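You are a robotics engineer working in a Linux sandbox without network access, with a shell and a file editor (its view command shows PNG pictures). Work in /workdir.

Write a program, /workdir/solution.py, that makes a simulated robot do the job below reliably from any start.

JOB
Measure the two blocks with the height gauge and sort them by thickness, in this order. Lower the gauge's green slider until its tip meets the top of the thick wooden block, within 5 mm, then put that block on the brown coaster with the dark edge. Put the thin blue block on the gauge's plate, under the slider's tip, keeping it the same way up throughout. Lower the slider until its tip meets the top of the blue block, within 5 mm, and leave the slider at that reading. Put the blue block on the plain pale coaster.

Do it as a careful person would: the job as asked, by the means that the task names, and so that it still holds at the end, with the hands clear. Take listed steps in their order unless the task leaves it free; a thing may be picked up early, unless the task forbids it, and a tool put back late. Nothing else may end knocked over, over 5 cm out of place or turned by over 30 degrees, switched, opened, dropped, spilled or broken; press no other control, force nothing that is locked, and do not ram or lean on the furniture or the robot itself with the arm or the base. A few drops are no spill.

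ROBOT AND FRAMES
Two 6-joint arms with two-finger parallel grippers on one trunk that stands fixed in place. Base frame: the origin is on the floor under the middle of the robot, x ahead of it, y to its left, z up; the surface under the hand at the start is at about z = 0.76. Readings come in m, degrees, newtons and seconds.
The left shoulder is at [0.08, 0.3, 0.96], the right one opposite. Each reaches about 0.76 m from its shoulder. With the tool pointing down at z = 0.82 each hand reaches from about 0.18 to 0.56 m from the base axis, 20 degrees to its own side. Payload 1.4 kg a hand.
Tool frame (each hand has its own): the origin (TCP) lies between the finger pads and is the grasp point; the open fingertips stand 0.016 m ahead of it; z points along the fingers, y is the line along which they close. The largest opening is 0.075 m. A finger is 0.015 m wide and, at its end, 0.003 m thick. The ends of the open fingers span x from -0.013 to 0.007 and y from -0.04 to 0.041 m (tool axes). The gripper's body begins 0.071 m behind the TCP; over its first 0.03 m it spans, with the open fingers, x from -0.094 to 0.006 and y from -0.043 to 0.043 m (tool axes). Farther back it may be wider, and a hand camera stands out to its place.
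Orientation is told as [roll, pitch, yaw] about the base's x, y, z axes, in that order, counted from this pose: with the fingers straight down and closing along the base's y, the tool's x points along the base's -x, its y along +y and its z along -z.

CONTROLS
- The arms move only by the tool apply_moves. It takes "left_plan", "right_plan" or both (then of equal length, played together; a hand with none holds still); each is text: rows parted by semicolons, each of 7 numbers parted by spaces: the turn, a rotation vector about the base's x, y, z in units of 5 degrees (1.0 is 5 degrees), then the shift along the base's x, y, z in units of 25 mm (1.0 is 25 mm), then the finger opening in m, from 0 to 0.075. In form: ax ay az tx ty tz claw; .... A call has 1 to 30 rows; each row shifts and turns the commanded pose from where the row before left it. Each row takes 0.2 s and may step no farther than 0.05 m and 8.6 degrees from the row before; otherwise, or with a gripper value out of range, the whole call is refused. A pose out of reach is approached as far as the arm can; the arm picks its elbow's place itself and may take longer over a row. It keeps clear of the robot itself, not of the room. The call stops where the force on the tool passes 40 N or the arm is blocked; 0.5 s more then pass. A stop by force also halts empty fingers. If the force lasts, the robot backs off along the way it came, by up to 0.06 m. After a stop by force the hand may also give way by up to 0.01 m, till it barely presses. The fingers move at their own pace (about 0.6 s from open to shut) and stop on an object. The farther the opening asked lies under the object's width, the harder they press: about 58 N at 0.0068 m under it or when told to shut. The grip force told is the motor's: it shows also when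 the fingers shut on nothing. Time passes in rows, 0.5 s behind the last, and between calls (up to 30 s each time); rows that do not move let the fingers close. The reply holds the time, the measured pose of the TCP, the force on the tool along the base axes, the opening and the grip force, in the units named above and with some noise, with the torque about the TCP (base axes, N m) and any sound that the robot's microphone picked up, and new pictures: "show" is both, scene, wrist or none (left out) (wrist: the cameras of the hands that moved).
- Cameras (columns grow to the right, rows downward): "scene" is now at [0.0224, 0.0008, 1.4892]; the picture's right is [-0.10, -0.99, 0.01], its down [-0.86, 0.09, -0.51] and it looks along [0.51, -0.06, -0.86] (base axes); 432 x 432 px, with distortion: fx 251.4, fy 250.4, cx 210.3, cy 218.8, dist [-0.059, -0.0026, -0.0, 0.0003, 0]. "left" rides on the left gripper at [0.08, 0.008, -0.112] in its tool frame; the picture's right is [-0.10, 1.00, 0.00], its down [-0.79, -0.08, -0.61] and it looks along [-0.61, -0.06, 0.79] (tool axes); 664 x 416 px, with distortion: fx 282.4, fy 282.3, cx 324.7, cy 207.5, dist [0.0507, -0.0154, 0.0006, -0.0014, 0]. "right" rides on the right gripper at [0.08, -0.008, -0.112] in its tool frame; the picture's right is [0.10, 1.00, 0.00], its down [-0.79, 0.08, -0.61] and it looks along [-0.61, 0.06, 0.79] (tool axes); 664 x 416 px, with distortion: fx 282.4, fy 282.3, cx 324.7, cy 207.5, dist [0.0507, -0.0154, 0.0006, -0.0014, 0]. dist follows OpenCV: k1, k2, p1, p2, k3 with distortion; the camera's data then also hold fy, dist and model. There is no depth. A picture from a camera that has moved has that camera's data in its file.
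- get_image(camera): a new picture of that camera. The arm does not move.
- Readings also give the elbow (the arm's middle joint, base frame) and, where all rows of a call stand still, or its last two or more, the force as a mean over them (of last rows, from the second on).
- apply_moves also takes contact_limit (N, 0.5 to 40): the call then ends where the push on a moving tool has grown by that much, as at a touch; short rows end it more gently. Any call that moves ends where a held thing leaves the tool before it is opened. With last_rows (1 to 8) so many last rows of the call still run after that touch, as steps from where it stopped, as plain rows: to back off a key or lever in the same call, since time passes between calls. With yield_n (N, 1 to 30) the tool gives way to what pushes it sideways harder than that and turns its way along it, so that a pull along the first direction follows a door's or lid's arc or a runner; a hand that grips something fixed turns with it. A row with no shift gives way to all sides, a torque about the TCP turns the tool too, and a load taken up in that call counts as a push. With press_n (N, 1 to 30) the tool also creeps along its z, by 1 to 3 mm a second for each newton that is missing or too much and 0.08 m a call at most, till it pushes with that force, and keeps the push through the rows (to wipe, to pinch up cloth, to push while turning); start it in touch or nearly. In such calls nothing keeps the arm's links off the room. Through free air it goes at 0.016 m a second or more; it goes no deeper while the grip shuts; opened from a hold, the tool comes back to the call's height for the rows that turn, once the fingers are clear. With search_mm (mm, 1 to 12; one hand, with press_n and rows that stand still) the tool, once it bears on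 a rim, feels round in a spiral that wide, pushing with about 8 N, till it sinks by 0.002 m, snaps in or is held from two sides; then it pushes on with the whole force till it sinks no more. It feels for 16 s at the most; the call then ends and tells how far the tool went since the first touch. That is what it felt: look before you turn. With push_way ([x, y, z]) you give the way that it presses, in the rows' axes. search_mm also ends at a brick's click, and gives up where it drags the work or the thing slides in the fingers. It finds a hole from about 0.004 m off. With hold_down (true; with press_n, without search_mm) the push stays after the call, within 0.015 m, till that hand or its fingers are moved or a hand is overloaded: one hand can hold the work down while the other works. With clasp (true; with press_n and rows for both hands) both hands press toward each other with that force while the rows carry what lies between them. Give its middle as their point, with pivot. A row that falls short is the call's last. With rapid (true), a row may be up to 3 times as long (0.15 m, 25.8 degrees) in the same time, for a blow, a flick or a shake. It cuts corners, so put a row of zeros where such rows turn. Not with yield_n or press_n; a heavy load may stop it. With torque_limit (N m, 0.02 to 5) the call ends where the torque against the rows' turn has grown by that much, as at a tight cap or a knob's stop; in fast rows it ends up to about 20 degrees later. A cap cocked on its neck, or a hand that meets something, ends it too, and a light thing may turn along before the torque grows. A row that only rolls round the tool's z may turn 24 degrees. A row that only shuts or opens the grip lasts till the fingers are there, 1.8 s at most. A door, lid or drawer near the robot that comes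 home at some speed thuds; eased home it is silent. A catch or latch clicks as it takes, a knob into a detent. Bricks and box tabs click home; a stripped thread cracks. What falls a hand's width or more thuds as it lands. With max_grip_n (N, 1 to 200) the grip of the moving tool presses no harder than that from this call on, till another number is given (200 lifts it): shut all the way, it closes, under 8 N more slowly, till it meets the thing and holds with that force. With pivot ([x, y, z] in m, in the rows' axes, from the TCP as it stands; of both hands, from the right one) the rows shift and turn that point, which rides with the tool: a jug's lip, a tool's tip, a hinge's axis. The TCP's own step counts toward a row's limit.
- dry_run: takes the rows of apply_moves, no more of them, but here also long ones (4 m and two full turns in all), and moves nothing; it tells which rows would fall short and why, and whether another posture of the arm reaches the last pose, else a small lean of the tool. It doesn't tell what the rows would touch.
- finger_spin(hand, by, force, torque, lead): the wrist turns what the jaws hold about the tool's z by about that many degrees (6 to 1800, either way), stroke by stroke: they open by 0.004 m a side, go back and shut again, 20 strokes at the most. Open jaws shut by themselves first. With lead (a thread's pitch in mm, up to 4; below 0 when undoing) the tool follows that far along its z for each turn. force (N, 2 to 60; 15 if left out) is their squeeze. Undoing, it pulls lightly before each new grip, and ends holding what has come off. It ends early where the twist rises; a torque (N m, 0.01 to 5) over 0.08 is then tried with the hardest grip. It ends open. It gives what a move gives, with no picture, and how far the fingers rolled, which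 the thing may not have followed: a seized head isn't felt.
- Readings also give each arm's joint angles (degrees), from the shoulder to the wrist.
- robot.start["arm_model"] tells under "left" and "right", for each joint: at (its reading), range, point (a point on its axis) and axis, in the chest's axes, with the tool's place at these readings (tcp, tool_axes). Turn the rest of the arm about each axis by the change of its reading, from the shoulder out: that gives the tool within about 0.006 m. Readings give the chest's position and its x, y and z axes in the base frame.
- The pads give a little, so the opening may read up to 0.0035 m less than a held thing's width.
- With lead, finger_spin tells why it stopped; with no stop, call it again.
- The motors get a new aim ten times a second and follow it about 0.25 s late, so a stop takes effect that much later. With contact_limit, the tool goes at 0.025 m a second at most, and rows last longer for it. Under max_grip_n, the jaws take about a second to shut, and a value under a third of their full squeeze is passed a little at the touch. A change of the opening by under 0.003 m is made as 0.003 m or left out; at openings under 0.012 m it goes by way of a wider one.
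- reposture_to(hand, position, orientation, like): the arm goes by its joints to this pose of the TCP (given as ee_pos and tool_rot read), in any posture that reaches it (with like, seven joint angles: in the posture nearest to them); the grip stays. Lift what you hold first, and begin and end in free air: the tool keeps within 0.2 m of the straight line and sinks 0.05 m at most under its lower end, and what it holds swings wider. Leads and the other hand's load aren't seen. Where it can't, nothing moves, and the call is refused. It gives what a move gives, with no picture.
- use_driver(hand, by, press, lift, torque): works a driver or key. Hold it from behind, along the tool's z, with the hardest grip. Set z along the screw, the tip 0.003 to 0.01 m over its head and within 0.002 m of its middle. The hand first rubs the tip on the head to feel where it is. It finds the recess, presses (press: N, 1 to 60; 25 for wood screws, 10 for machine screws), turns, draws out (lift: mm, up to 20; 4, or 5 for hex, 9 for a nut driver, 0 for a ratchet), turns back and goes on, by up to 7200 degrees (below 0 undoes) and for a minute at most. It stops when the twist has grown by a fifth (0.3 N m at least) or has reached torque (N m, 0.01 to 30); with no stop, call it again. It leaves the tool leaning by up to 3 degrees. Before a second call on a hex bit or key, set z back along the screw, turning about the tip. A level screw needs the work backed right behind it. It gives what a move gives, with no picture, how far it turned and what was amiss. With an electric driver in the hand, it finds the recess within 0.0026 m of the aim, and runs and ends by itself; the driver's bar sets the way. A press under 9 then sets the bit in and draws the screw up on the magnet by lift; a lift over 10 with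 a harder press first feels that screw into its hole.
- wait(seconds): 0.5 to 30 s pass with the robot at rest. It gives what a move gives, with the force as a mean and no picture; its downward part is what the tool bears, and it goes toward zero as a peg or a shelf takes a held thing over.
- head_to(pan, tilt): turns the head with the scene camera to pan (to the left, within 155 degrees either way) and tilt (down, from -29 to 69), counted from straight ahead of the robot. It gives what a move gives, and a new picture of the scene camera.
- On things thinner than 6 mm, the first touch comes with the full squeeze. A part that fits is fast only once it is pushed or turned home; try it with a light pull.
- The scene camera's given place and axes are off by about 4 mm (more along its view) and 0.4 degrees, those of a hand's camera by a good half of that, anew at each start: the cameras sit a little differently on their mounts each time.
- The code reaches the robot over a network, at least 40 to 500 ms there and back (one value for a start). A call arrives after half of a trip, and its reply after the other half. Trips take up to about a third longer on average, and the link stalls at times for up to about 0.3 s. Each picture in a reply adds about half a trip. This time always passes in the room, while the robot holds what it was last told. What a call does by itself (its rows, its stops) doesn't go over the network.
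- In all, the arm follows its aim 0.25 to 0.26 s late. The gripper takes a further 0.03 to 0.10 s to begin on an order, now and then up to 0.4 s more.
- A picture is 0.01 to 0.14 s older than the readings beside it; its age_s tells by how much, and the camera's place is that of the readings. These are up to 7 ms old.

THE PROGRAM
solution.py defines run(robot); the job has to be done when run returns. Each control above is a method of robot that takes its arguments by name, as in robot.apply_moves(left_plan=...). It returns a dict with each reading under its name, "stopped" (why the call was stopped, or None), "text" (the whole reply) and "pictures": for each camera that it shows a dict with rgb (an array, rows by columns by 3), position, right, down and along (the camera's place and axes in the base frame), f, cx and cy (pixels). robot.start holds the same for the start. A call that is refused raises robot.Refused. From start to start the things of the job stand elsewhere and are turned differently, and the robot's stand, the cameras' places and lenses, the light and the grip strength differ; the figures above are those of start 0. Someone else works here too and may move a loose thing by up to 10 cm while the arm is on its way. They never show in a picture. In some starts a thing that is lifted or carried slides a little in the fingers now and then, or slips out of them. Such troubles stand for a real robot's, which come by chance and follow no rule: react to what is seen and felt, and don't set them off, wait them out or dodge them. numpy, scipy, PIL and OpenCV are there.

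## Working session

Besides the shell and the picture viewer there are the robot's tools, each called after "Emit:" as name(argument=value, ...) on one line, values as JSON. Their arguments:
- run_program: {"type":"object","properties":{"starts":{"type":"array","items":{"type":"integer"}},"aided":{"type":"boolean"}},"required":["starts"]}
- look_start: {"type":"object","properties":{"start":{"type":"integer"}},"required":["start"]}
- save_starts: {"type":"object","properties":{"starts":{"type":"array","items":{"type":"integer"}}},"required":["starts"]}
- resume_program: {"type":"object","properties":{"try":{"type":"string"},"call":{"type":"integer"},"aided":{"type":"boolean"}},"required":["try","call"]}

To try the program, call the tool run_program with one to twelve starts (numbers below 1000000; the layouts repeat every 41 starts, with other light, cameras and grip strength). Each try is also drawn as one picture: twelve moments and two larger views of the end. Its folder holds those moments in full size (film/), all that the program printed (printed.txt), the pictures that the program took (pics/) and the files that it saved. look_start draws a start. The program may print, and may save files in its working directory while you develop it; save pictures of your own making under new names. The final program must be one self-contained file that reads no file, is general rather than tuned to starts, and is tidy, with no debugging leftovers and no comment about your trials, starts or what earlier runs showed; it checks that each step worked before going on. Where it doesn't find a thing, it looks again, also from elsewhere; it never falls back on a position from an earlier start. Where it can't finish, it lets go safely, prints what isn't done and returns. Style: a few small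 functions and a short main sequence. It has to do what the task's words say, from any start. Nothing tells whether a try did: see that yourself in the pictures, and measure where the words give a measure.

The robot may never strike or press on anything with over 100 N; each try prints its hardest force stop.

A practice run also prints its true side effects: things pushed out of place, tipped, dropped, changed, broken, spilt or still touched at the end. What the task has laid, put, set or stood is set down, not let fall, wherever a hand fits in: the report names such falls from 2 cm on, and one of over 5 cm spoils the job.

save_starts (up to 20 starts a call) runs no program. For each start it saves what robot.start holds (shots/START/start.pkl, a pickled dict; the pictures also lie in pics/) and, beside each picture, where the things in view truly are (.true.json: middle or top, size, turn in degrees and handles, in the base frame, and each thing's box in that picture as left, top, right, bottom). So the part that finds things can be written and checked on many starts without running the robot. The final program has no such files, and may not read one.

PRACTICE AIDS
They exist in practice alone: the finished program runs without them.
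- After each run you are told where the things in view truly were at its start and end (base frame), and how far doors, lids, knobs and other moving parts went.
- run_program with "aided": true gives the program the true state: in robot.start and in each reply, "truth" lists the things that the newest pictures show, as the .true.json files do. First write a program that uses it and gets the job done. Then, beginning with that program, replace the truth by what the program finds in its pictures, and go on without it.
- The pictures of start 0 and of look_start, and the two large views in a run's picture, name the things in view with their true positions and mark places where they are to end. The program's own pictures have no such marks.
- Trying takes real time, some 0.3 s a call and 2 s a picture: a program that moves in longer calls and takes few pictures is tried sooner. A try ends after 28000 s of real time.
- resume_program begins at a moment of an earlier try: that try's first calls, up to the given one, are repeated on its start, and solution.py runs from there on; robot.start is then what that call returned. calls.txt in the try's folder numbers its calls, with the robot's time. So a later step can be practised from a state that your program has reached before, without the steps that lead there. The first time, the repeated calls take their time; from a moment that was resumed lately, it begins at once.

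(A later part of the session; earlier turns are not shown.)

```bash
cd /workdir; cat build.sh; wc -l src/*.py; cat src/a_geometry.py src/b_vision.py
```

```text
#!/bin/bash
cd /workdir; cat src/[a-e]_*.py > core.py
if [ "$1" = final ]; then cp core.py solution.py; else cat core.py src/z_dev.py > solution.py; fi
python -c "import ast;ast.parse(open('/workdir/solution.py').read())"; wc -l core.py
  155 src/a_geometry.py
  188 src/b_vision.py
  249 src/c_plan.py
  114 src/d_arm.py
  293 src/e_job.py
   74 src/z_dev.py
 1073 total
"""Measure two blocks with a height gauge and sort them onto their coasters.

The things are known by shape and colour only; their places come from the pictures.
Poses are 4 x 4 matrices in the base frame, lengths are in m.
"""
from collections import namedtuple
from contextlib import suppress

import cv2
import numpy as np
from scipy.ndimage import map_coordinates
from scipy.spatial.transform import Rotation

rng = np.random.default_rng(0)
inv = np.linalg.inv
norm = np.linalg.norm


class Trouble(Exception):
    """A step did not go as planned; the robot may let go, look again and retry."""


# ---------------------------------------------------------------- geometry

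def shift(x=0.0, y=0.0, z=0.0):
    pose = np.tile(np.eye(4), np.broadcast(x, y, z).shape + (1, 1))
    pose[..., 0, 3], pose[..., 1, 3], pose[..., 2, 3] = x, y, z
    return pose


def spin(vectors):
    """Poses that turn by rotation vectors (radians)."""
    pose = shift(np.zeros(np.shape(vectors)[:-1]))
    matrices = Rotation.from_rotvec(np.reshape(vectors, (-1, 3))).as_matrix()
    pose[..., :3, :3] = matrices.reshape(pose[..., :3, :3].shape)
    return pose


def turn(axis, degrees):
    return spin(np.radians(degrees)[..., None] * np.eye(3)["xyz".index(axis)])


def nudged(pose, step):
    """The pose shifted by step[:3] and turned about its own origin by step[3:], in base axes."""
    result = spin(step[..., 3:]) @ pose
    result[..., :3, 3] = pose[..., :3, 3] + step[..., :3]
    return result


def difference(a, b):
    """The step that nudges pose a into pose b."""
    turned = b[..., :3, :3] @ np.swapaxes(a[..., :3, :3], -1, -2)
    vectors = Rotation.from_matrix(turned.reshape(-1, 3, 3)).as_rotvec()
    return np.concatenate([b[..., :3, 3] - a[..., :3, 3], vectors.reshape(turned.shape[:-1])], -1)


def transform(pose, points):
    return points @ np.swapaxes(pose[..., :3, :3], -1, -2) + pose[..., None, :3, 3]


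def heading(pose):
    return np.degrees(np.arctan2(pose[..., 1, 0], pose[..., 0, 0]))


def apart(a, b):
    return norm(a[..., :2, 3] - b[..., :2, 3], axis=-1)


def grid(*axes):
    return [values.ravel() for values in np.meshgrid(*axes, indexing="ij")]


def anneal(cost, start, spread, count, rounds):
    """Random search: keep the best tenth and scatter round it, closer each round."""
    best = np.atleast_2d(start)
    for k in range(rounds):
        scatter = rng.normal(size=(count, len(spread))) * spread * 0.6 ** k
        tried = np.vstack([best, best[rng.integers(len(best), size=count)] + scatter])
        best = tried[np.argsort(cost(tried, k))[:max(count // 25, 3)]]
    return best[0]


# ---------------------------------------------------------------- the things

# The step in (brightness, red, blue) from outside an outline to inside it, and a weight for any step.
GREEN, BLUE, GREY = (0, -2.5, 0, 0), (0, -1.2, 1.2, 0), (0, -1.5, 1.5, 1)
DARK, LIGHT, PALE = (-4, 0, 0, 0), (4, 0, 0, 0), (3, -4, 0, 0)
WOOD, ANY = (0, 1.5, -1.5, 2.5), (0, 0, 0, 3)


class Part:
    """A box, or a cylinder round the given axis, in the frame of its thing."""

    def __init__(self, x, y, z, tone=ANY, axis=None, bevel=0.0):
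        self.centre, self.half = np.mean([x, y, z], 1), np.ptp([x, y, z], axis=1) / 2
        self.tone, self.axis, self.bevel = tone, axis, bevel

    def distance(self, points):
        offsets = [np.abs(points[..., k] - self.centre[k]) for k in range(3)]
        if self.axis is not None:
            offsets[self.axis - 1] = np.hypot(offsets[self.axis - 1], offsets[self.axis - 2])
        x, y, z = (offset - half for offset, half in zip(offsets, self.half))
        return np.maximum(np.maximum(x, y), z)

    def hides(self, eye, points):
        rays = eye - points + 1e-9
        ends = [(self.centre + side * (self.half - 0.0015 - self.bevel / 2) - points) / rays for side in (-1, 1)]
        enter, leave = np.minimum(*ends).max(-1), np.maximum(*ends).min(-1)
        return (enter < leave) & (leave > 0) & (enter < 1)

    def edges(self):
        """Rows of: a point on an edge, the normals of its two faces, the tone, the bevel."""
        sides = 4 if self.axis is None else 24
        order = np.roll([0, 1, 2], 0 if self.axis is None else self.axis + 1)
        ring = lambda k, z=0: np.array([np.cos(2 * np.pi * k / sides), np.sin(2 * np.pi * k / sides), z])[order]
        size = (self.half - self.bevel) * np.array([*[1 / np.cos(np.pi / sides)] * 2, 1])[order]
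        up, rows = np.array([0, 0, 1.0])[order], []
        for k in range(sides):
            lines = [(ring(k - 0.5, z), ring(k + 0.5, z), z * up) for z in (-1, 1)]
            for a, b, normal in lines + [(ring(k + 0.5, -1), ring(k + 0.5, 1), ring(k + 1))]:
                count = int(np.ceil(norm((b - a) * size) / 0.007))
                rows += [[*(self.centre + (a + (b - a) * (i + 0.5) / count) * size), *ring(k), *normal,
                          *self.tone, self.bevel] for i in range(count)]
        return np.array(rows)


def disc(radius, z, tone=ANY):
    return Part((-radius, radius), (-radius, radius), z, tone, axis=2)


BENCH, PLATE = 0.76, 0.035
HEIGHT = {"wood": 0.095, "blue": 0.016, "brown": 0.010, "pale": 0.008}
WIDTH = {"wood": 0.045, "blue": 0.042, "slider": 0.020}
RADIUS = {"brown": 0.050, "pale": 0.045}
SYMMETRY = {"gauge": 360, "wood": 180, "blue": 90, "brown": 1, "pale": 1}
# The gauge's origin is under its tip and x points to the column; the slider's origin is the tip.
SHAPES = {
    "gauge": [Part((-0.075, 0.145), (-0.08, 0.08), (0, PLATE), GREY, bevel=0.002),
              Part((0.085, 0.135), (-0.029, 0.029), (PLATE, 0.06), GREEN, bevel=0.006),
              Part((0.1055, 0.1155), (-0.012, 0.012), (0.055, 0.26))],
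    "slider": [Part((0.088, 0.1205), (-0.0215, 0.0215), (0.0055, 0.0455), GREEN, bevel=0.002),
               Part((0.085, 0.105), (-0.052, -0.02), (0.0155, 0.0355), axis=1),
               Part((-0.01, 0.09), (-0.006, 0.006), (0.0135, 0.0235)),
               disc(0.012, (0, 0.0135))],
    "blue": [Part((-0.021, 0.021), (-0.021, 0.021), (0, HEIGHT["blue"]), BLUE, bevel=0.0005)],
    "wood": [Part((-0.05, 0.05), (-0.0225, 0.0225), (0, HEIGHT["wood"]), WOOD, bevel=0.001)],
    "brown": [disc(RADIUS["brown"], (0, HEIGHT["brown"]), DARK), disc(0.043, (HEIGHT["brown"],) * 2, LIGHT)],
    "pale": [disc(RADIUS["pale"], (0, HEIGHT["pale"]), None), disc(RADIUS["pale"], (HEIGHT["pale"],) * 2, PALE)],
    "robot": [Part((-0.08, 0.16), (-0.41, 0.41), (0.6, 0.895)),
              Part((0, 0.12), (-0.36, -0.24), (0.89, 1.0)), Part((0, 0.12), (0.24, 0.36), (0.89, 1.0))],
}
EDGES = {name: np.vstack([part.edges() for part in parts if part.tone]) for name, parts in SHAPES.items()}
# In the gauge's frame: the bench, and room for the low and the tall things at its back.
SHAPES["bench"] = [Part((-2, 2), (-2, 2), (-1, 0)), Part((0.19, 2), (-2, 2), (-1, 0.005)),
                   Part((0.26, 2), (-2, 2), (-1, 0.2))]


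def resting(world, name, x, y, yaw):
    """Poses of a thing that stands at these places, on whatever is under it."""
    poses = shift(x, y, BENCH) @ turn("z", yaw)
    if name in ("wood", "blue"):
        for coaster in set(RADIUS) & set(world):
            poses[..., 2, 3] += HEIGHT[coaster] * (apart(poses, world[coaster]) < RADIUS[coaster])
        local = (inv(world["gauge"]) @ poses)[..., :3, 3]
        poses[..., 2, 3] += PLATE * (SHAPES["gauge"][0].distance(local + [0, 0, 0.001]) < 0)
    return poses


# ---------------------------------------------------------------- seeing

Outline = namedtuple("Outline", "index pixel normal tone point slope seen")
# A point of each thing, the weights of (red, blue) there and the least sum that its colour gives.
HUES = {"gauge": ((0.11, 0, 0.055), (-1, -0.3), 0.13), "blue": ((0, 0, 0.012), (-1, 1), 0.12),
        "wood": ((0, 0, 0.05), (1, -1), 0.3), "brown": ((0, 0, 0.01), (1, -1), 0.25),
        "pale": ((0, 0, 0.008), (1, -1), 0.2)}


class View:
    """A picture freed of distortion, as logarithms of brightness, red to green and blue to green."""

    def __init__(self, picture):
        self.f, self.centre = picture["f"], np.array([picture["cx"], picture["cy"]]) - 0.5
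        lens = lambda fy: np.array([[self.f, 0, self.centre[0]], [0, fy, self.centre[1]], [0, 0, 1]])
        flat = lambda image: cv2.undistort(image, lens(picture.get("fy", self.f)),
                                           np.array(picture.get("dist", [0] * 5), float), None, lens(self.f))
        red, green, blue = cv2.split(np.log(cv2.GaussianBlur(flat(np.float32(picture["rgb"])), (0, 0), 0.7) + 8))
        self.colour = np.dstack([green, red - green, blue - green])
        self.usable = cv2.erode(np.uint8(flat(np.ones_like(green)) > 0.99), np.ones((7, 7)), borderValue=0)
        self.pose = shift(*picture["position"])
        self.pose[:3, :3] = Rotation.from_matrix(np.c_[picture["right"], picture["down"], picture["along"]]).as_matrix()

    def pixels(self, points):
        """Where points of the camera's frame show."""
        return points[..., :2] / np.maximum(points[..., 2:], 1e-3) * self.f + self.centre

    def at(self, image, pixels):
        column, row = np.moveaxis(np.clip(np.rint(pixels), 0, np.array(image.shape[1::-1]) - 1).astype(int), -1, 0)
        return image[row, column]

    def blank(self, points, margin):
        """Leave out the patch that a convex body covers."""
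        hull = cv2.convexHull(np.int32(self.pixels(transform(inv(self.pose), points))))
        cv2.fillConvexPoly(self.usable, hull, 0)
        cv2.polylines(self.usable, [hull], True, 0, 2 * margin)

    def outline(self, name, poses, world, most=None):
        """Points on the silhouette that a thing has at each of the poses, behind the things of the world.

        The wood looks much like the bench, so the creases from its light top to its dark sides count too.
        """
        edges = EDGES[name][::1 + len(EDGES[name]) // most] if most else EDGES[name]
        local = inv(self.pose) @ poses
        eyes = inv(local)[:, :3, 3]
        first, second = (eyes @ n.T > (n * edges[:, :3]).sum(1) for n in (edges[:, 3:6], edges[:, 6:9]))
        crease = first & second & (edges[:, 8] > 0) & (name == "wood")
        index, k = np.nonzero((first != second) | crease)
        tone = np.where(crease[index, k, None], DARK, edges[k, 9:13])
        along = np.cross(edges[:, 3:6], edges[:, 6:9])
        out = np.cross(along[k], eyes[index] - edges[k, :3]) * np.where(first[index, k], 1, -1)[:, None]
        out /= norm(out, axis=1, keepdims=True)
        axes = local[index, :3, :3]
        point = np.einsum("nij,nj->ni", axes, edges[k, :3] + out * edges[k, 13:]) + local[index, :3, 3]
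        out = np.einsum("nij,nj->ni", axes, out)
        out /= norm(out[:, :2], axis=1, keepdims=True)
        pixel = self.pixels(point)
        seen = (point[:, 2] > 0.03) & (self.at(self.usable, pixel) > 0)
        slope = out @ self.pose[:3, :3].T * self.f / point[:, 2:]
        point = transform(self.pose, point)
        for other, pose in world.items():
            eye, points = (inv(pose) @ self.pose)[:3, 3], transform(inv(pose), point)
            for part in SHAPES[other]:
                if part.axis is None:
                    seen &= ~part.hides(eye, points)
        return Outline(index, pixel, out[:, :2], tone, point, slope, seen)

    def match(self, name, poses, world, reach=1.5, most=None):
        """For each pose: how well the picture shows the outline (up to 1), and how much of it is in sight."""
        line = self.outline(name, poses, world, most)
        inside, outside = (self.at(self.colour, line.pixel + side * reach * line.normal) for side in (-1, 1))
        total = lambda weights: np.bincount(line.index, weights, len(poses))
        share = total(line.seen) / np.maximum(total(None), 1)
        agreed = np.tanh(contrast(inside - outside, line.tone)).clip(-0.5) * line.seen
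        if name in ("wood", "pale"):
            agreed *= coloured(name, inside)
        return total(agreed) / (0.8 * total(line.seen) + 0.2 * total(None) + 1e-6), share

    def offsets(self, line, span):
        """How far along its normal each outline point is from the picture's edge, and how clear that edge is."""
        steps = np.arange(-span - 1, span + 1.1, 0.5)
        where = line.pixel[:, None] + steps[:, None] * line.normal[:, None]
        colours = np.stack([map_coordinates(layer, [where[..., 1], where[..., 0]], order=1, mode="nearest")
                            for layer in cv2.split(self.colour)], -1)
        steps, strength = steps[2:-2], contrast(colours[:, :-4] - colours[:, 4:], line.tone[:, None])
        best = (strength * np.exp(-0.5 * (steps / span) ** 2)).argmax(1)
        clear = np.clip(2 * strength[np.arange(len(best)), best] - 0.3, 0, 1)
        return steps[best], clear * line.seen * self.at(self.usable, where).min(1)


def contrast(step, tone):
    return (step * tone[..., :3]).sum(-1) + norm(step, axis=-1) * tone[..., 3]


def without(world, *names):
    return {name: pose for name, pose in world.items() if name not in names}


def coloured(name, colours):
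    return colours[..., 1:] @ HUES[name][1] > HUES[name][2]


def guesses(view, name, near, radius):
    """Random places (x, y, yaw) of a thing at which it would cover a pixel of its colour."""
    pixels = np.argwhere(coloured(name, view.colour) & (view.usable > 0))[:, ::-1]
    pixels = pixels[rng.integers(max(len(pixels), 1), size=100000 * (len(pixels) > 0))]
    rays = np.c_[(pixels - view.centre) / view.f, np.ones(len(pixels))] @ view.pose[:3, :3].T
    (ahead, _, height), yaw = HUES[name][0], rng.uniform(-np.pi, np.pi, len(rays))
    height = BENCH + height + PLATE * (name in WIDTH) * rng.integers(2, size=len(rays))
    ranges = (height - view.pose[2, 3]) / rays[:, 2]
    spots = view.pose[:2, 3] + rays[:, :2] * ranges[:, None] - ahead * np.c_[np.cos(yaw), np.sin(yaw)]
    return np.c_[spots, np.degrees(yaw)][(ranges > 0) & (norm(spots - near[:2, 3], axis=1) < radius)][:12000]


def impossible(world, name, poses):
    """Whether a thing would be inside another one, or among those at the back of the bench."""
    taken = [part.distance((inv(world[other]) @ poses @ shift(z=0.004))[:, :3, 3]) < -0.002
             for other in world for part in SHAPES[other]]
    if name in RADIUS:
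        taken += [apart(poses, world[other]) < 0.08 for other in RADIUS if other in world]
    return np.any(taken, 0)


def search(view, world, name, near, radius):
    """The resting pose within the radius that the picture supports best."""
    others = without(world, name, "slider" if name == "gauge" else name)
    places = np.vstack([guesses(view, name, near, radius), [*near[:2, 3], heading(near)]])
    pixel_size = norm(view.pose[:3, 3] - near[:3, 3]) / view.f

    def cost(places, level):
        poses = resting(others, name, *places.T)
        reach = max(1.5, 0.003 / pixel_size * 0.6 ** (level + 1))
        score = view.match(name, poses, others if level >= 0 else {}, reach, 150)[0]
        return impossible(others, name, poses) + 0.06 * apart(poses, near) / radius - score

    best = anneal(cost, places[np.argsort(cost(places, -1))[:100]], np.array([0.004, 0.004, 8]), 500, 5)
    period = SYMMETRY[name]
    return resting(others, name, *best[:2], heading(near) + (best[2] - heading(near) + period / 2) % period - period / 2)


def align(view, world, names, pivot, ways):
    """The step about the pivot, mixed from the given ways, that brings the named things onto the picture."""
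    def cost(mixes, level):
        moves, reach = nudged(pivot, mixes @ ways) @ inv(pivot), max(7 * 0.6 ** level, 1.5)
        matches = (view.match(name, moves @ world[name], {}, reach, 250) for name in names)
        return 0.01 * (mixes ** 2).sum(1) - sum(score * np.sqrt(share) for score, share in matches)

    return anneal(cost, np.zeros(len(ways)), np.ones(len(ways)), 600, 6) @ ways


def refine(view, world, spreads, pivot=None, astray=np.zeros(6)):
    """Move the named things, and the camera about the pivot, until the outlines lie on the picture's edges.

    Each is held near where it is expected by its spread; the camera starts astray of there by the given step.
    """
    names = list(spreads)
    spread = np.concatenate([spreads[name] for name in names])
    moved = np.concatenate([astray / spreads[name] if name == "camera" else np.zeros(6) for name in names])
    for span in (6, 5, 4, 3, 2, 2):
        stiffness, pull = np.eye(len(spread)), -moved
        for thing in set(names) & set(world):
            line = view.outline(thing, world[thing][None], world)
            offset, weight = view.offsets(line, span)
            weight *= 0.3 / (1 + (3 * offset / span) ** 2)
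            lever = lambda pose: np.c_[line.slope, np.cross(line.point - pose[:3, 3], line.slope)]
            slopes = np.hstack([-lever(pivot) if name == "camera" else lever(world[name]) * (name == thing)
                                for name in names]) * spread
            stiffness, pull = stiffness + slopes.T @ (slopes * weight[:, None]), pull + slopes.T @ (weight * offset)
        change = np.linalg.solve(stiffness, pull)
        moved += change
        for name, step in zip(names, (change * spread).reshape(-1, 6)):
            if name == "camera":
                view.pose, pivot = nudged(pivot, step) @ inv(pivot) @ view.pose, nudged(pivot, step)
            else:
                world[name] = nudged(world[name], step)
```

```bash
cd /workdir; cat src/c_plan.py src/d_arm.py
```

```text
# ---------------------------------------------------------------- planning

SIDES = {"left": 1, "right": -1}
DOWN = np.diag([-1.0, 1, -1, 1])
OPENING = {"wood": 0.075, "blue": 0.068, "slider": 0.045}
STAND_OFF = {"wood": 0.09, "blue": 0.065, "slider": 0.065}
HOVER = {"wood": 0.025, "blue": 0.015}
BLOCKED = 100
# Along a finger: z, its least x and its thickness.
FINGER = np.array([(-0.068, -0.09, 0.026), (-0.05, -0.09, 0.024), (-0.036, -0.054, 0.018), (-0.022, -0.039, 0.013),
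                   (-0.008, -0.025, 0.009), (0.005, -0.013, 0.005), (0.016, -0.003, 0.003)])


def pointing(azimuth, tilt):
    """The fingers lean from straight down toward the azimuth and close along a level line."""
    return turn("z", azimuth) @ turn("y", -np.asarray(tilt, float)) @ DOWN


def finger_points(opening, side):
    stations = [(z, np.interp(z, FINGER[:, 0], FINGER[:, 1]), np.interp(z, FINGER[:, 0], FINGER[:, 2]))
                for z in (0.016, 0.01, 0.004, -0.003, -0.01, -0.018, -0.027, -0.036, -0.043, -0.05, -0.062)]
    return np.array([(x, side * (opening / 2 + y), z) for z, least, thickness in stations
                     for x in np.linspace(least, 0.008, 2 + int((0.008 - least) / 0.016)) for y in (0, thickness)])


def hand_balls(opening):
    """Rows (x, y, z, radius) that cover the gripper and its camera; a margin grows toward the wrist."""
    balls = [(*point, 0) for side in (-1, 1) for point in finger_points(opening, side)]
    balls += [(x, y, -0.077, 0.007) for x in np.linspace(-0.087, 0, 7) for y in np.linspace(-0.038, 0.038, 7)]
    balls += [(-0.045, 0, z, 0.03) for z in (-0.11, -0.135, -0.16)] + [(-0.083, 0, -0.095, 0.014)]
    balls += [(x, 0, -0.12, 0.011) for x in (0, 0.017, 0.034, 0.051)] + [(0.073, y, -0.122, 0.015) for y in (-0.008, 0.008)]
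    balls = np.array(balls)
    balls[:, 3] += 0.03 * np.maximum(norm(balls[:, :3], axis=1) - 0.04, 0)
    return balls


def base_of(side):
    return shift(0.06, 0.3 * SIDES[side])


def shoulder_of(side):
    return base_of(side)[:3, 3] + [0, 0, 0.96]


def posture(side, tools):
    """For tool poses: the degrees that each joint has left to its limit, and points along the arm."""
    shoulder, wrist = shoulder_of(side), (tools @ shift(-0.0445, 0, -0.1655))[:, :3, 3]
    outward = (wrist - shoulder) * [1, 1, 0]
    outward /= norm(outward, axis=1, keepdims=True)
    across, up = np.cross([0, 0, 1], outward), np.array([0, 0, 1.0])
    dot = lambda a, b: (a * b).sum(-1)
    direction = lambda angle: outward * np.sin(angle)[:, None] + up * np.cos(angle)[:, None]
    x, y, z = (tools[:, :3, k] for k in range(3))
    last = np.arctan2(-dot(z, outward), -z[:, 2]) + np.pi
    span = wrist - 0.0743 * direction(last) - shoulder - 0.02 * outward
    length = norm(span, axis=1)
    bend = np.arccos(np.clip((length ** 2 - 0.264 ** 2 - 0.252 ** 2) / (2 * 0.264 * 0.252), -1, 1))
    upper = np.arctan2(dot(span, outward), span[:, 2]) - np.arctan2(0.252 * np.sin(bend), 0.264 + 0.252 * np.cos(bend))
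    pivot = direction(last - np.pi / 2)
    slack = np.degrees([np.radians(140) - np.abs(np.arctan2(outward[:, 1], outward[:, 0])), upper + np.radians(85),
                        bend - np.radians(25) - 5 * np.maximum(length - 0.516, 0), np.radians(158) - bend,
                        np.radians(85) - np.abs(last - upper - bend + np.radians(-13.8)),
                        np.radians(75) - np.abs(np.arcsin(dot(z, across).clip(-1, 1))),
                        np.radians(112) - np.abs(np.arctan2(dot(y, pivot), -dot(x, pivot)))])
    elbow = shoulder + 0.02 * outward + 0.264 * direction(upper)
    knuckle = wrist - 0.0743 * direction(last)
    return slack, np.stack([wrist + 0.05 * pivot, wrist, knuckle, (knuckle + elbow) / 2, elbow], 1)


def crowding(points, radii, world, room):
    """A cost for each set of balls that grows as they come near anything; BLOCKED or more at a touch."""
    cost = np.zeros(len(points))
    for name, pose in world.items():
        local = transform(np.float32(inv(pose)), np.float32(points))
        for part in SHAPES[name]:
            gaps = part.distance(local) - radii
            for gap in (gaps[:, group].min(1, initial=1) for group in (radii == 0, radii > 0)):
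                cost += np.exp(-gap.clip(-0.005) / room) + BLOCKED * (gap < -0.001) * (1 - 50 * gap)
    return cost


def strain(side, tools, opening, world, load=np.zeros((0, 3)), room=0.005):
    """The cost of each tool pose: near a joint's limit, or near things with the hand, the arm or the load."""
    flat = tools.reshape(-1, 4, 4)
    slack, links = posture(side, flat)
    cost = (np.exp(-slack.clip(0) / 12) + BLOCKED * (slack < 0) * (1 - slack / 10)).sum(0)
    balls = np.vstack([hand_balls(opening), np.c_[load, np.zeros(len(load))]])
    reached = np.flatnonzero(cost < BLOCKED)
    for rows in np.split(reached, range(200, len(reached), 200)):
        points = np.concatenate([transform(flat[rows], balls[:, :3]), links[rows, :4]], 1)
        cost[rows] += crowding(points, np.float32(np.r_[balls[:, 3], [0.042] * 4]), world, room)
    return cost.reshape(tools.shape[:-2])


def access(side, tools, name, world):
    """The cost of coming to each tool pose along the fingers, which are open for the named thing."""
    cost = strain(side, tools, OPENING[name], world)
    for back in STAND_OFF[name] * np.array([0.2, 0.45, 0.7, 1]):
        free = cost < BLOCKED
        cost[free] = np.maximum(cost[free], strain(side, tools[free] @ shift(z=-back), OPENING[name], world))
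    return cost


def grips(name):
    """Tool poses in a block's frame for a grip from its -x end, and the cost of each for being less firm."""
    if name == "wood":
        tilt, ahead, depth = grid([-15, 0, 15, 30, 45, 60, 70], [-0.03, -0.02, -0.005, 0.02], [0.022, 0.036])
        tools, balls = shift(ahead, 0, HEIGHT[name] - depth) @ pointing(0, tilt), hand_balls(OPENING[name])
        fits = crowding(transform(tools, balls[:, :3]), balls[:, 3] * 2, {name: np.eye(4)}, 0.005) < BLOCKED
        return tools[fits], (0.3 * (ahead / 0.03) ** 2 + 0.4 * (depth < 0.03) + 0.3 * (tilt > 50))[fits]
    tilt, ahead = grid([-15, 0, 15, 30, 40, 48, 56, 63], [-0.013, -0.007, 0, 0.008])
    tips = transform(pointing(0, tilt), np.array([(x, 0, 0.016) for x in (-0.003, 0.008)]))
    return (shift(ahead - tips[:, :, 0].mean(1), 0, 0.004 - tips[:, :, 2].min(1)) @ pointing(0, tilt),
            0.3 * (ahead / 0.013) ** 2)


def slider_grips():
    """Tool poses in the slider's frame across its knob and, at a cost, across its steel arm."""
    about, lean, roll = grid(range(-30, 91, 15), range(-15, 76, 15), [0, 180])
    out = 0.044 + 0.008 * np.sin(np.radians(lean)) ** 2
    knob = shift(0.095, -out, 0.0255) @ turn("y", -about) @ pointing(90, lean) @ turn("z", roll)
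    tilt, roll, along = grid(range(0, 76, 15), [0, 180], [0.03, 0.05])
    steel = shift(along, 0, 0.025) @ pointing(0, tilt) @ turn("z", roll)
    return np.concatenate([knob, steel]), np.r_[0.6 * (lean / 75) ** 2, np.full(len(steel), 4)]


def way_out(world, name, poses):
    """For each pose, the least shift away from the column after which the block can rise past the slider."""
    shifts = shift(*-np.outer(world["gauge"][:3, 0], np.arange(0, 0.12, 0.005)))
    risen = shift(z=HOVER[name]) @ shifts[:, None] @ poses
    gaps = SHAPES[name][0].distance(transform(inv(risen) @ world["slider"], EDGES["slider"][::3, :3]))
    return shifts[(gaps.min(-1) > 0.016).argmax(0)]


def block_points(name):
    return EDGES[name][::2, :3]


def handling(side, world, name, poses, tools):
    """The cost of taking a block from, or setting it at, each of the poses with each of the grips."""
    others, outside, points = without(world, name), way_out(world, name, poses) @ poses, block_points(name)
    risen = shift(z=HOVER[name]) @ outside
    cost = access(side, poses[:, None] @ tools, name, others)
    for stage in outside, risen:
        free = cost < BLOCKED
        cost[free] += 0.3 * strain(side, (stage[:, None] @ tools)[free], WIDTH[name], others)
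    return cost + (crowding(transform(risen, points), np.zeros(len(points)), others, 0.005)
                   + 10 * apart(poses, outside))[:, None]


def swing(side, a, b):
    """The turn of the hand against its arm between two sets of poses, in degrees."""
    against = lambda poses: heading(poses) - np.degrees(np.arctan2(*(poses - base_of(side))[:, 1::-1, 3].T))
    return np.abs((against(b) - against(a)[:, None] + 180) % 360 - 180)


def turned(pose, step=15):
    return pose @ turn("z", np.arange(0, 360, step))


def lay_bys(world, name):
    """Free places on the plate and on the bench where a block can stand for a new grip."""
    places = transform(world["gauge"], np.array([(-0.048, 0, 0), (-0.04, -0.052, 0), (-0.04, -0.15, 0), (0.07, -0.16, 0),
                                                 (-0.04, -0.25, 0), (0.07, -0.27, 0), (0, -0.36, 0)]))
    poses = resting(world, name, places[:, 0], places[:, 1], np.full(len(places), heading(world["gauge"])))
    lying = [other for other in (*RADIUS, *WIDTH) if other not in (name, "slider")]
    return [pose for pose in poses if all(apart(pose, world[other]) > 0.085 for other in lying)]


def plan_carry(world, name, goal):
    """The arm and the grip for moving a block, and its pose at a lay-by if it needs a new grip on the way."""
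    tools, looseness = grips(name)

    def costs(poses):
        return poses, {side: handling(side, world, name, poses, tools) for side in SIDES}

    def hop(start, end):
        swings = [swing(side, start[0], end[0])[..., None] for side in SIDES]
        return np.array([start[1][side][:, None] + end[1][side] + looseness + (turn / 150) ** 2 + BLOCKED * (turn > 135)
                         for side, turn in zip(SIDES, swings)])

    here, there = costs(turned(world[name], SYMMETRY[name])), costs(turned(goal))
    plans = [(hop(here, there), None)]
    if plans[0][0].min() > 3.5:
        for pose in lay_bys(world, name):
            between = costs(turned(pose))
            onward = hop(between, there).min((0, 2, 3)).reshape(-1, SYMMETRY[name] // 15).min(0)
            plans.append((hop(here, between) + np.resize(onward, 24)[:, None] - 1, between[0]))
    cost, stops = min(plans, key=lambda plan: plan[0].min())
    if cost.min() >= BLOCKED:
        raise Trouble(f"no way found to move the {name} block")
    side, end, stop, grip = np.unravel_index(cost.argmin(), cost.shape)
    return list(SIDES)[side], inv(world[name]) @ here[0][end] @ tools[grip], None if stops is None else stops[stop], cost.min()


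def plan_slide(world, travel):
    """The arm and the grip for moving the slider up by the travel."""
    tools, penalty = slider_grips()
    stages = [dict(world, slider=shift(z=travel * share) @ world["slider"]) for share in (0, 0.5, 1)]
    cost = np.array([sum(access(side, stage["slider"] @ tools, "slider", stage) for stage in stages)
                     for side in SIDES]) + penalty
    if cost.min() >= BLOCKED:
        raise Trouble("no way found to the slider")
    side, grip = np.unravel_index(cost.argmin(), cost.shape)
    return list(SIDES)[side], tools[grip], cost.min() / 3


def sweep(side, start, end, shares):
    """Poses between two tool poses, going round the arm's base."""
    ends = inv(base_of(side)) @ np.array([start, end])
    angles = np.degrees(np.arctan2(ends[:, 1, 3], ends[:, 0, 3]))
    first, last = turn("z", -angles) @ ends
    between = nudged(first, shares[:, None] * difference(first, last))
    return base_of(side) @ turn("z", angles[0] + shares * (angles[1] - angles[0])) @ between


def plan_route(side, start, end, opening, world, load=np.zeros((0, 3))):
    """Poses from start to end, bent away from whatever is near; a load is kept low."""
    def paths(bends, count):
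        shares = np.linspace(0, 1, count)
        waves = np.sin(np.pi * np.outer(shares, [1, 2, 3]))
        return shift(*np.moveaxis(waves @ bends.reshape(-1, 3, 3), -1, 0)) @ sweep(side, start, end, shares)

    def cost(bends, _):
        poses = paths(bends, 22)
        rise = (poses[..., 2, 3] - max(start[2, 3], end[2, 3])).clip(0).max(1)
        return (strain(side, poses, opening, world, load, 0.012).mean(1)
                + 2 * norm(bends * np.repeat([1, 2, 3], 3), axis=1) + 20 * rise * (len(load) > 0))

    size = min(0.06, 0.3 * norm(difference(start, end)[:3]))
    for spread in (size, 2 * size):
        bends = anneal(cost, np.zeros(9), spread * np.repeat([1, 0.4, 0.2], 3), 30, 5)
        poses = paths(bends, 60)[0]
        if strain(side, poses[4:-4], opening, world, load).max() < BLOCKED:
            return poses
    raise Trouble("no free route found")


def parking(side):
    return shift(0.2, 0.5 * SIDES[side], 1.02) @ pointing(55 * SIDES[side], 30)


def plan_view(side, world, point):
    """A roomy tool pose from which the hand's camera sees what is round the point."""
    azimuth, tilt, back = grid(range(0, 360, 15), [15, 30, 45], [0.16, 0.2])
    tools = shift(*point) @ pointing(azimuth, tilt) @ shift(0.025, 0, -back)
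    return tools[(strain(side, tools, 0.075, world, room=0.03) + np.abs(tilt - 35) / 60 + 3 * back).argmin()]


# ---------------------------------------------------------------- moving

SLOW, BRISK = 0.007, 0.025
UP = np.eye(6)[2]
SCATTER = np.repeat([0.002, 0.008], 3)


def faults(side, tools):
    """How each tool pose moves with a usual error of the arm's stand, of its hand and of each of its joints."""
    beside, wrist, knuckle, _, elbow = np.moveaxis(posture(side, tools)[1], 1, 0)
    shoulder, up = (np.tile(vector, (len(tools), 1)) for vector in (shoulder_of(side), UP[:3]))
    across = np.cross(up, wrist - shoulder) / norm((wrist - shoulder)[:, :2], axis=1, keepdims=True)
    points = np.stack([shoulder, shoulder, elbow, knuckle, wrist, wrist], 2)
    axes = np.stack([up, across, across, across, (beside - wrist) / 0.05, tools[:, :3, 2]], 2)
    axes *= np.radians([1, 1, 1, 1.5, 1.5, 1.5])
    slopes = np.zeros((len(tools), 6, 12))
    slopes[:, :3, :3], slopes[:, :3, 3:6] = 0.009 * np.eye(3), 0.003 * tools[:, :3, :3]
    slopes[:, :3, 6:], slopes[:, 3:, 6:] = np.cross(axes, tools[:, :3, 3:] - points, axis=1), axes
    return slopes


class Arm:
    """One arm. Its true pose differs from the reading by an error that is learnt from the hand's camera."""

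    def __init__(self, robot, side):
        self.robot, self.side, self.opening = robot, side, 0.075
        self.certainty, self.evidence, self.rest = np.eye(12), np.zeros(12), np.zeros(6)
        self.note(robot.start)

    def note(self, reply):
        angles = Rotation.from_euler("xyz", reply[self.side + "_tool_rot"], degrees=True)
        self.reading = shift(*reply[self.side + "_ee_pos"]) @ spin(angles.as_rotvec()) @ DOWN
        self.width = reply[self.side + "_gripper_width"]

    def errors(self, tools):
        return faults(self.side, tools) @ np.linalg.solve(self.certainty, self.evidence) + self.rest

    @property
    def pose(self):
        return nudged(self.reading, self.errors(self.reading[None])[0])

    def doubt(self):
        slopes = faults(self.side, self.reading[None])[0]
        return np.sqrt(np.diag(slopes @ inv(self.certainty) @ slopes.T) + 3 * SCATTER ** 2)

    def learn(self, pose, weight):
        """Take this for the true pose, and with the given weight draw conclusions for other postures."""
        slopes, error = faults(self.side, self.reading[None])[0] / SCATTER[:, None], difference(self.reading, pose)
        self.certainty += weight * slopes.T @ slopes
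        self.evidence += weight * slopes.T @ (error / SCATTER)
        self.rest += error - self.errors(self.reading[None])[0]

    def send(self, steps, **options):
        for first in range(0, len(steps), 30):
            rows = [[*np.degrees(step[3:]) / 5, *step[:3] / 0.025, self.opening] for step in steps[first:first + 30]]
            plan = ";".join(" ".join(f"{value:.4f}" for value in row) for row in rows)
            reply = self.robot.apply_moves(**{self.side + "_plan": plan}, **options)
            self.note(reply)
            if reply["stopped"] or "out of reach" in reply["text"]:
                raise Trouble(reply["stopped"] or f"the {self.side} hand cannot reach there")
        return reply

    def shift_by(self, step, pace=SLOW):
        count = int(max(norm(step[:3]) / pace, norm(step[3:]) / 0.06)) + 1
        self.send(np.tile(step / count, (count, 1)))

    def travel(self, target, world, load=np.zeros((0, 3))):
        """Go to a pose round whatever is in the way, gently if there is a load."""
        poses = plan_route(self.side, self.pose, target, self.width, world, load)
        poses = nudged(poses, -self.errors(poses))
        steps, pace = difference(poses[:-1], poses[1:]), 2 * SLOW if len(load) else BRISK
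        rows = np.cumsum(np.maximum(norm(steps[:, :3], axis=1) / pace, norm(steps[:, 3:], axis=1) / 0.07))
        poses = poses[[0, *np.flatnonzero(np.diff(rows.astype(int))) + 1, -1]]
        self.send(difference(poses[:-1], poses[1:]))

    def go(self, target, within, lead=0.025):
        """Move straight to a pose. The soft arm falls short, so correct it, but by no more than the lead in all."""
        step, added = difference(self.pose, target), np.zeros(6)
        for _ in range(6):
            if norm(step[:3]) < within and norm(step[3:]) < 8 * within:
                return
            self.shift_by(step)
            step = difference(self.pose, target)
            if norm((added + step)[:3]) > lead:
                self.shift_by(-added)
                break
            added += step
        if norm(step[:3]) > within + 0.006:
            raise Trouble(f"the {self.side} hand is held up")

    def press_down(self, over, most, ease):
        """Go down the plumb line through a pose until the hand stalls, then ease off; says whether it did stall."""
        top, sunk, still = self.pose[2, 3], 0.0, -3
        while still < 3 and sunk < most:
            self.shift_by(difference(self.pose, over) * (1 - UP) * (still == 0) - 0.005 * UP, 0.004)
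            before, sunk = sunk, top - self.pose[2, 3]
            still = still + 1 if sunk - before < 0.002 else 0
        self.shift_by(ease * UP)
        return sunk < most

    def set_fingers(self, opening):
        self.opening = opening
        self.send(np.zeros((1, 6)))

    def back_off(self, distance):
        self.shift_by(difference(self.pose, self.pose @ shift(z=-distance)))

    def view(self):
        view = View(self.send(np.zeros((1, 6)), show="wrist")["pictures"][self.side])
        view.pose = self.pose @ inv(self.reading) @ view.pose
        view.blank(transform(self.pose, np.transpose(grid([-0.094, 0.006], [-0.05, 0.05], [-0.071, -0.085]))), 4)
        return view
```

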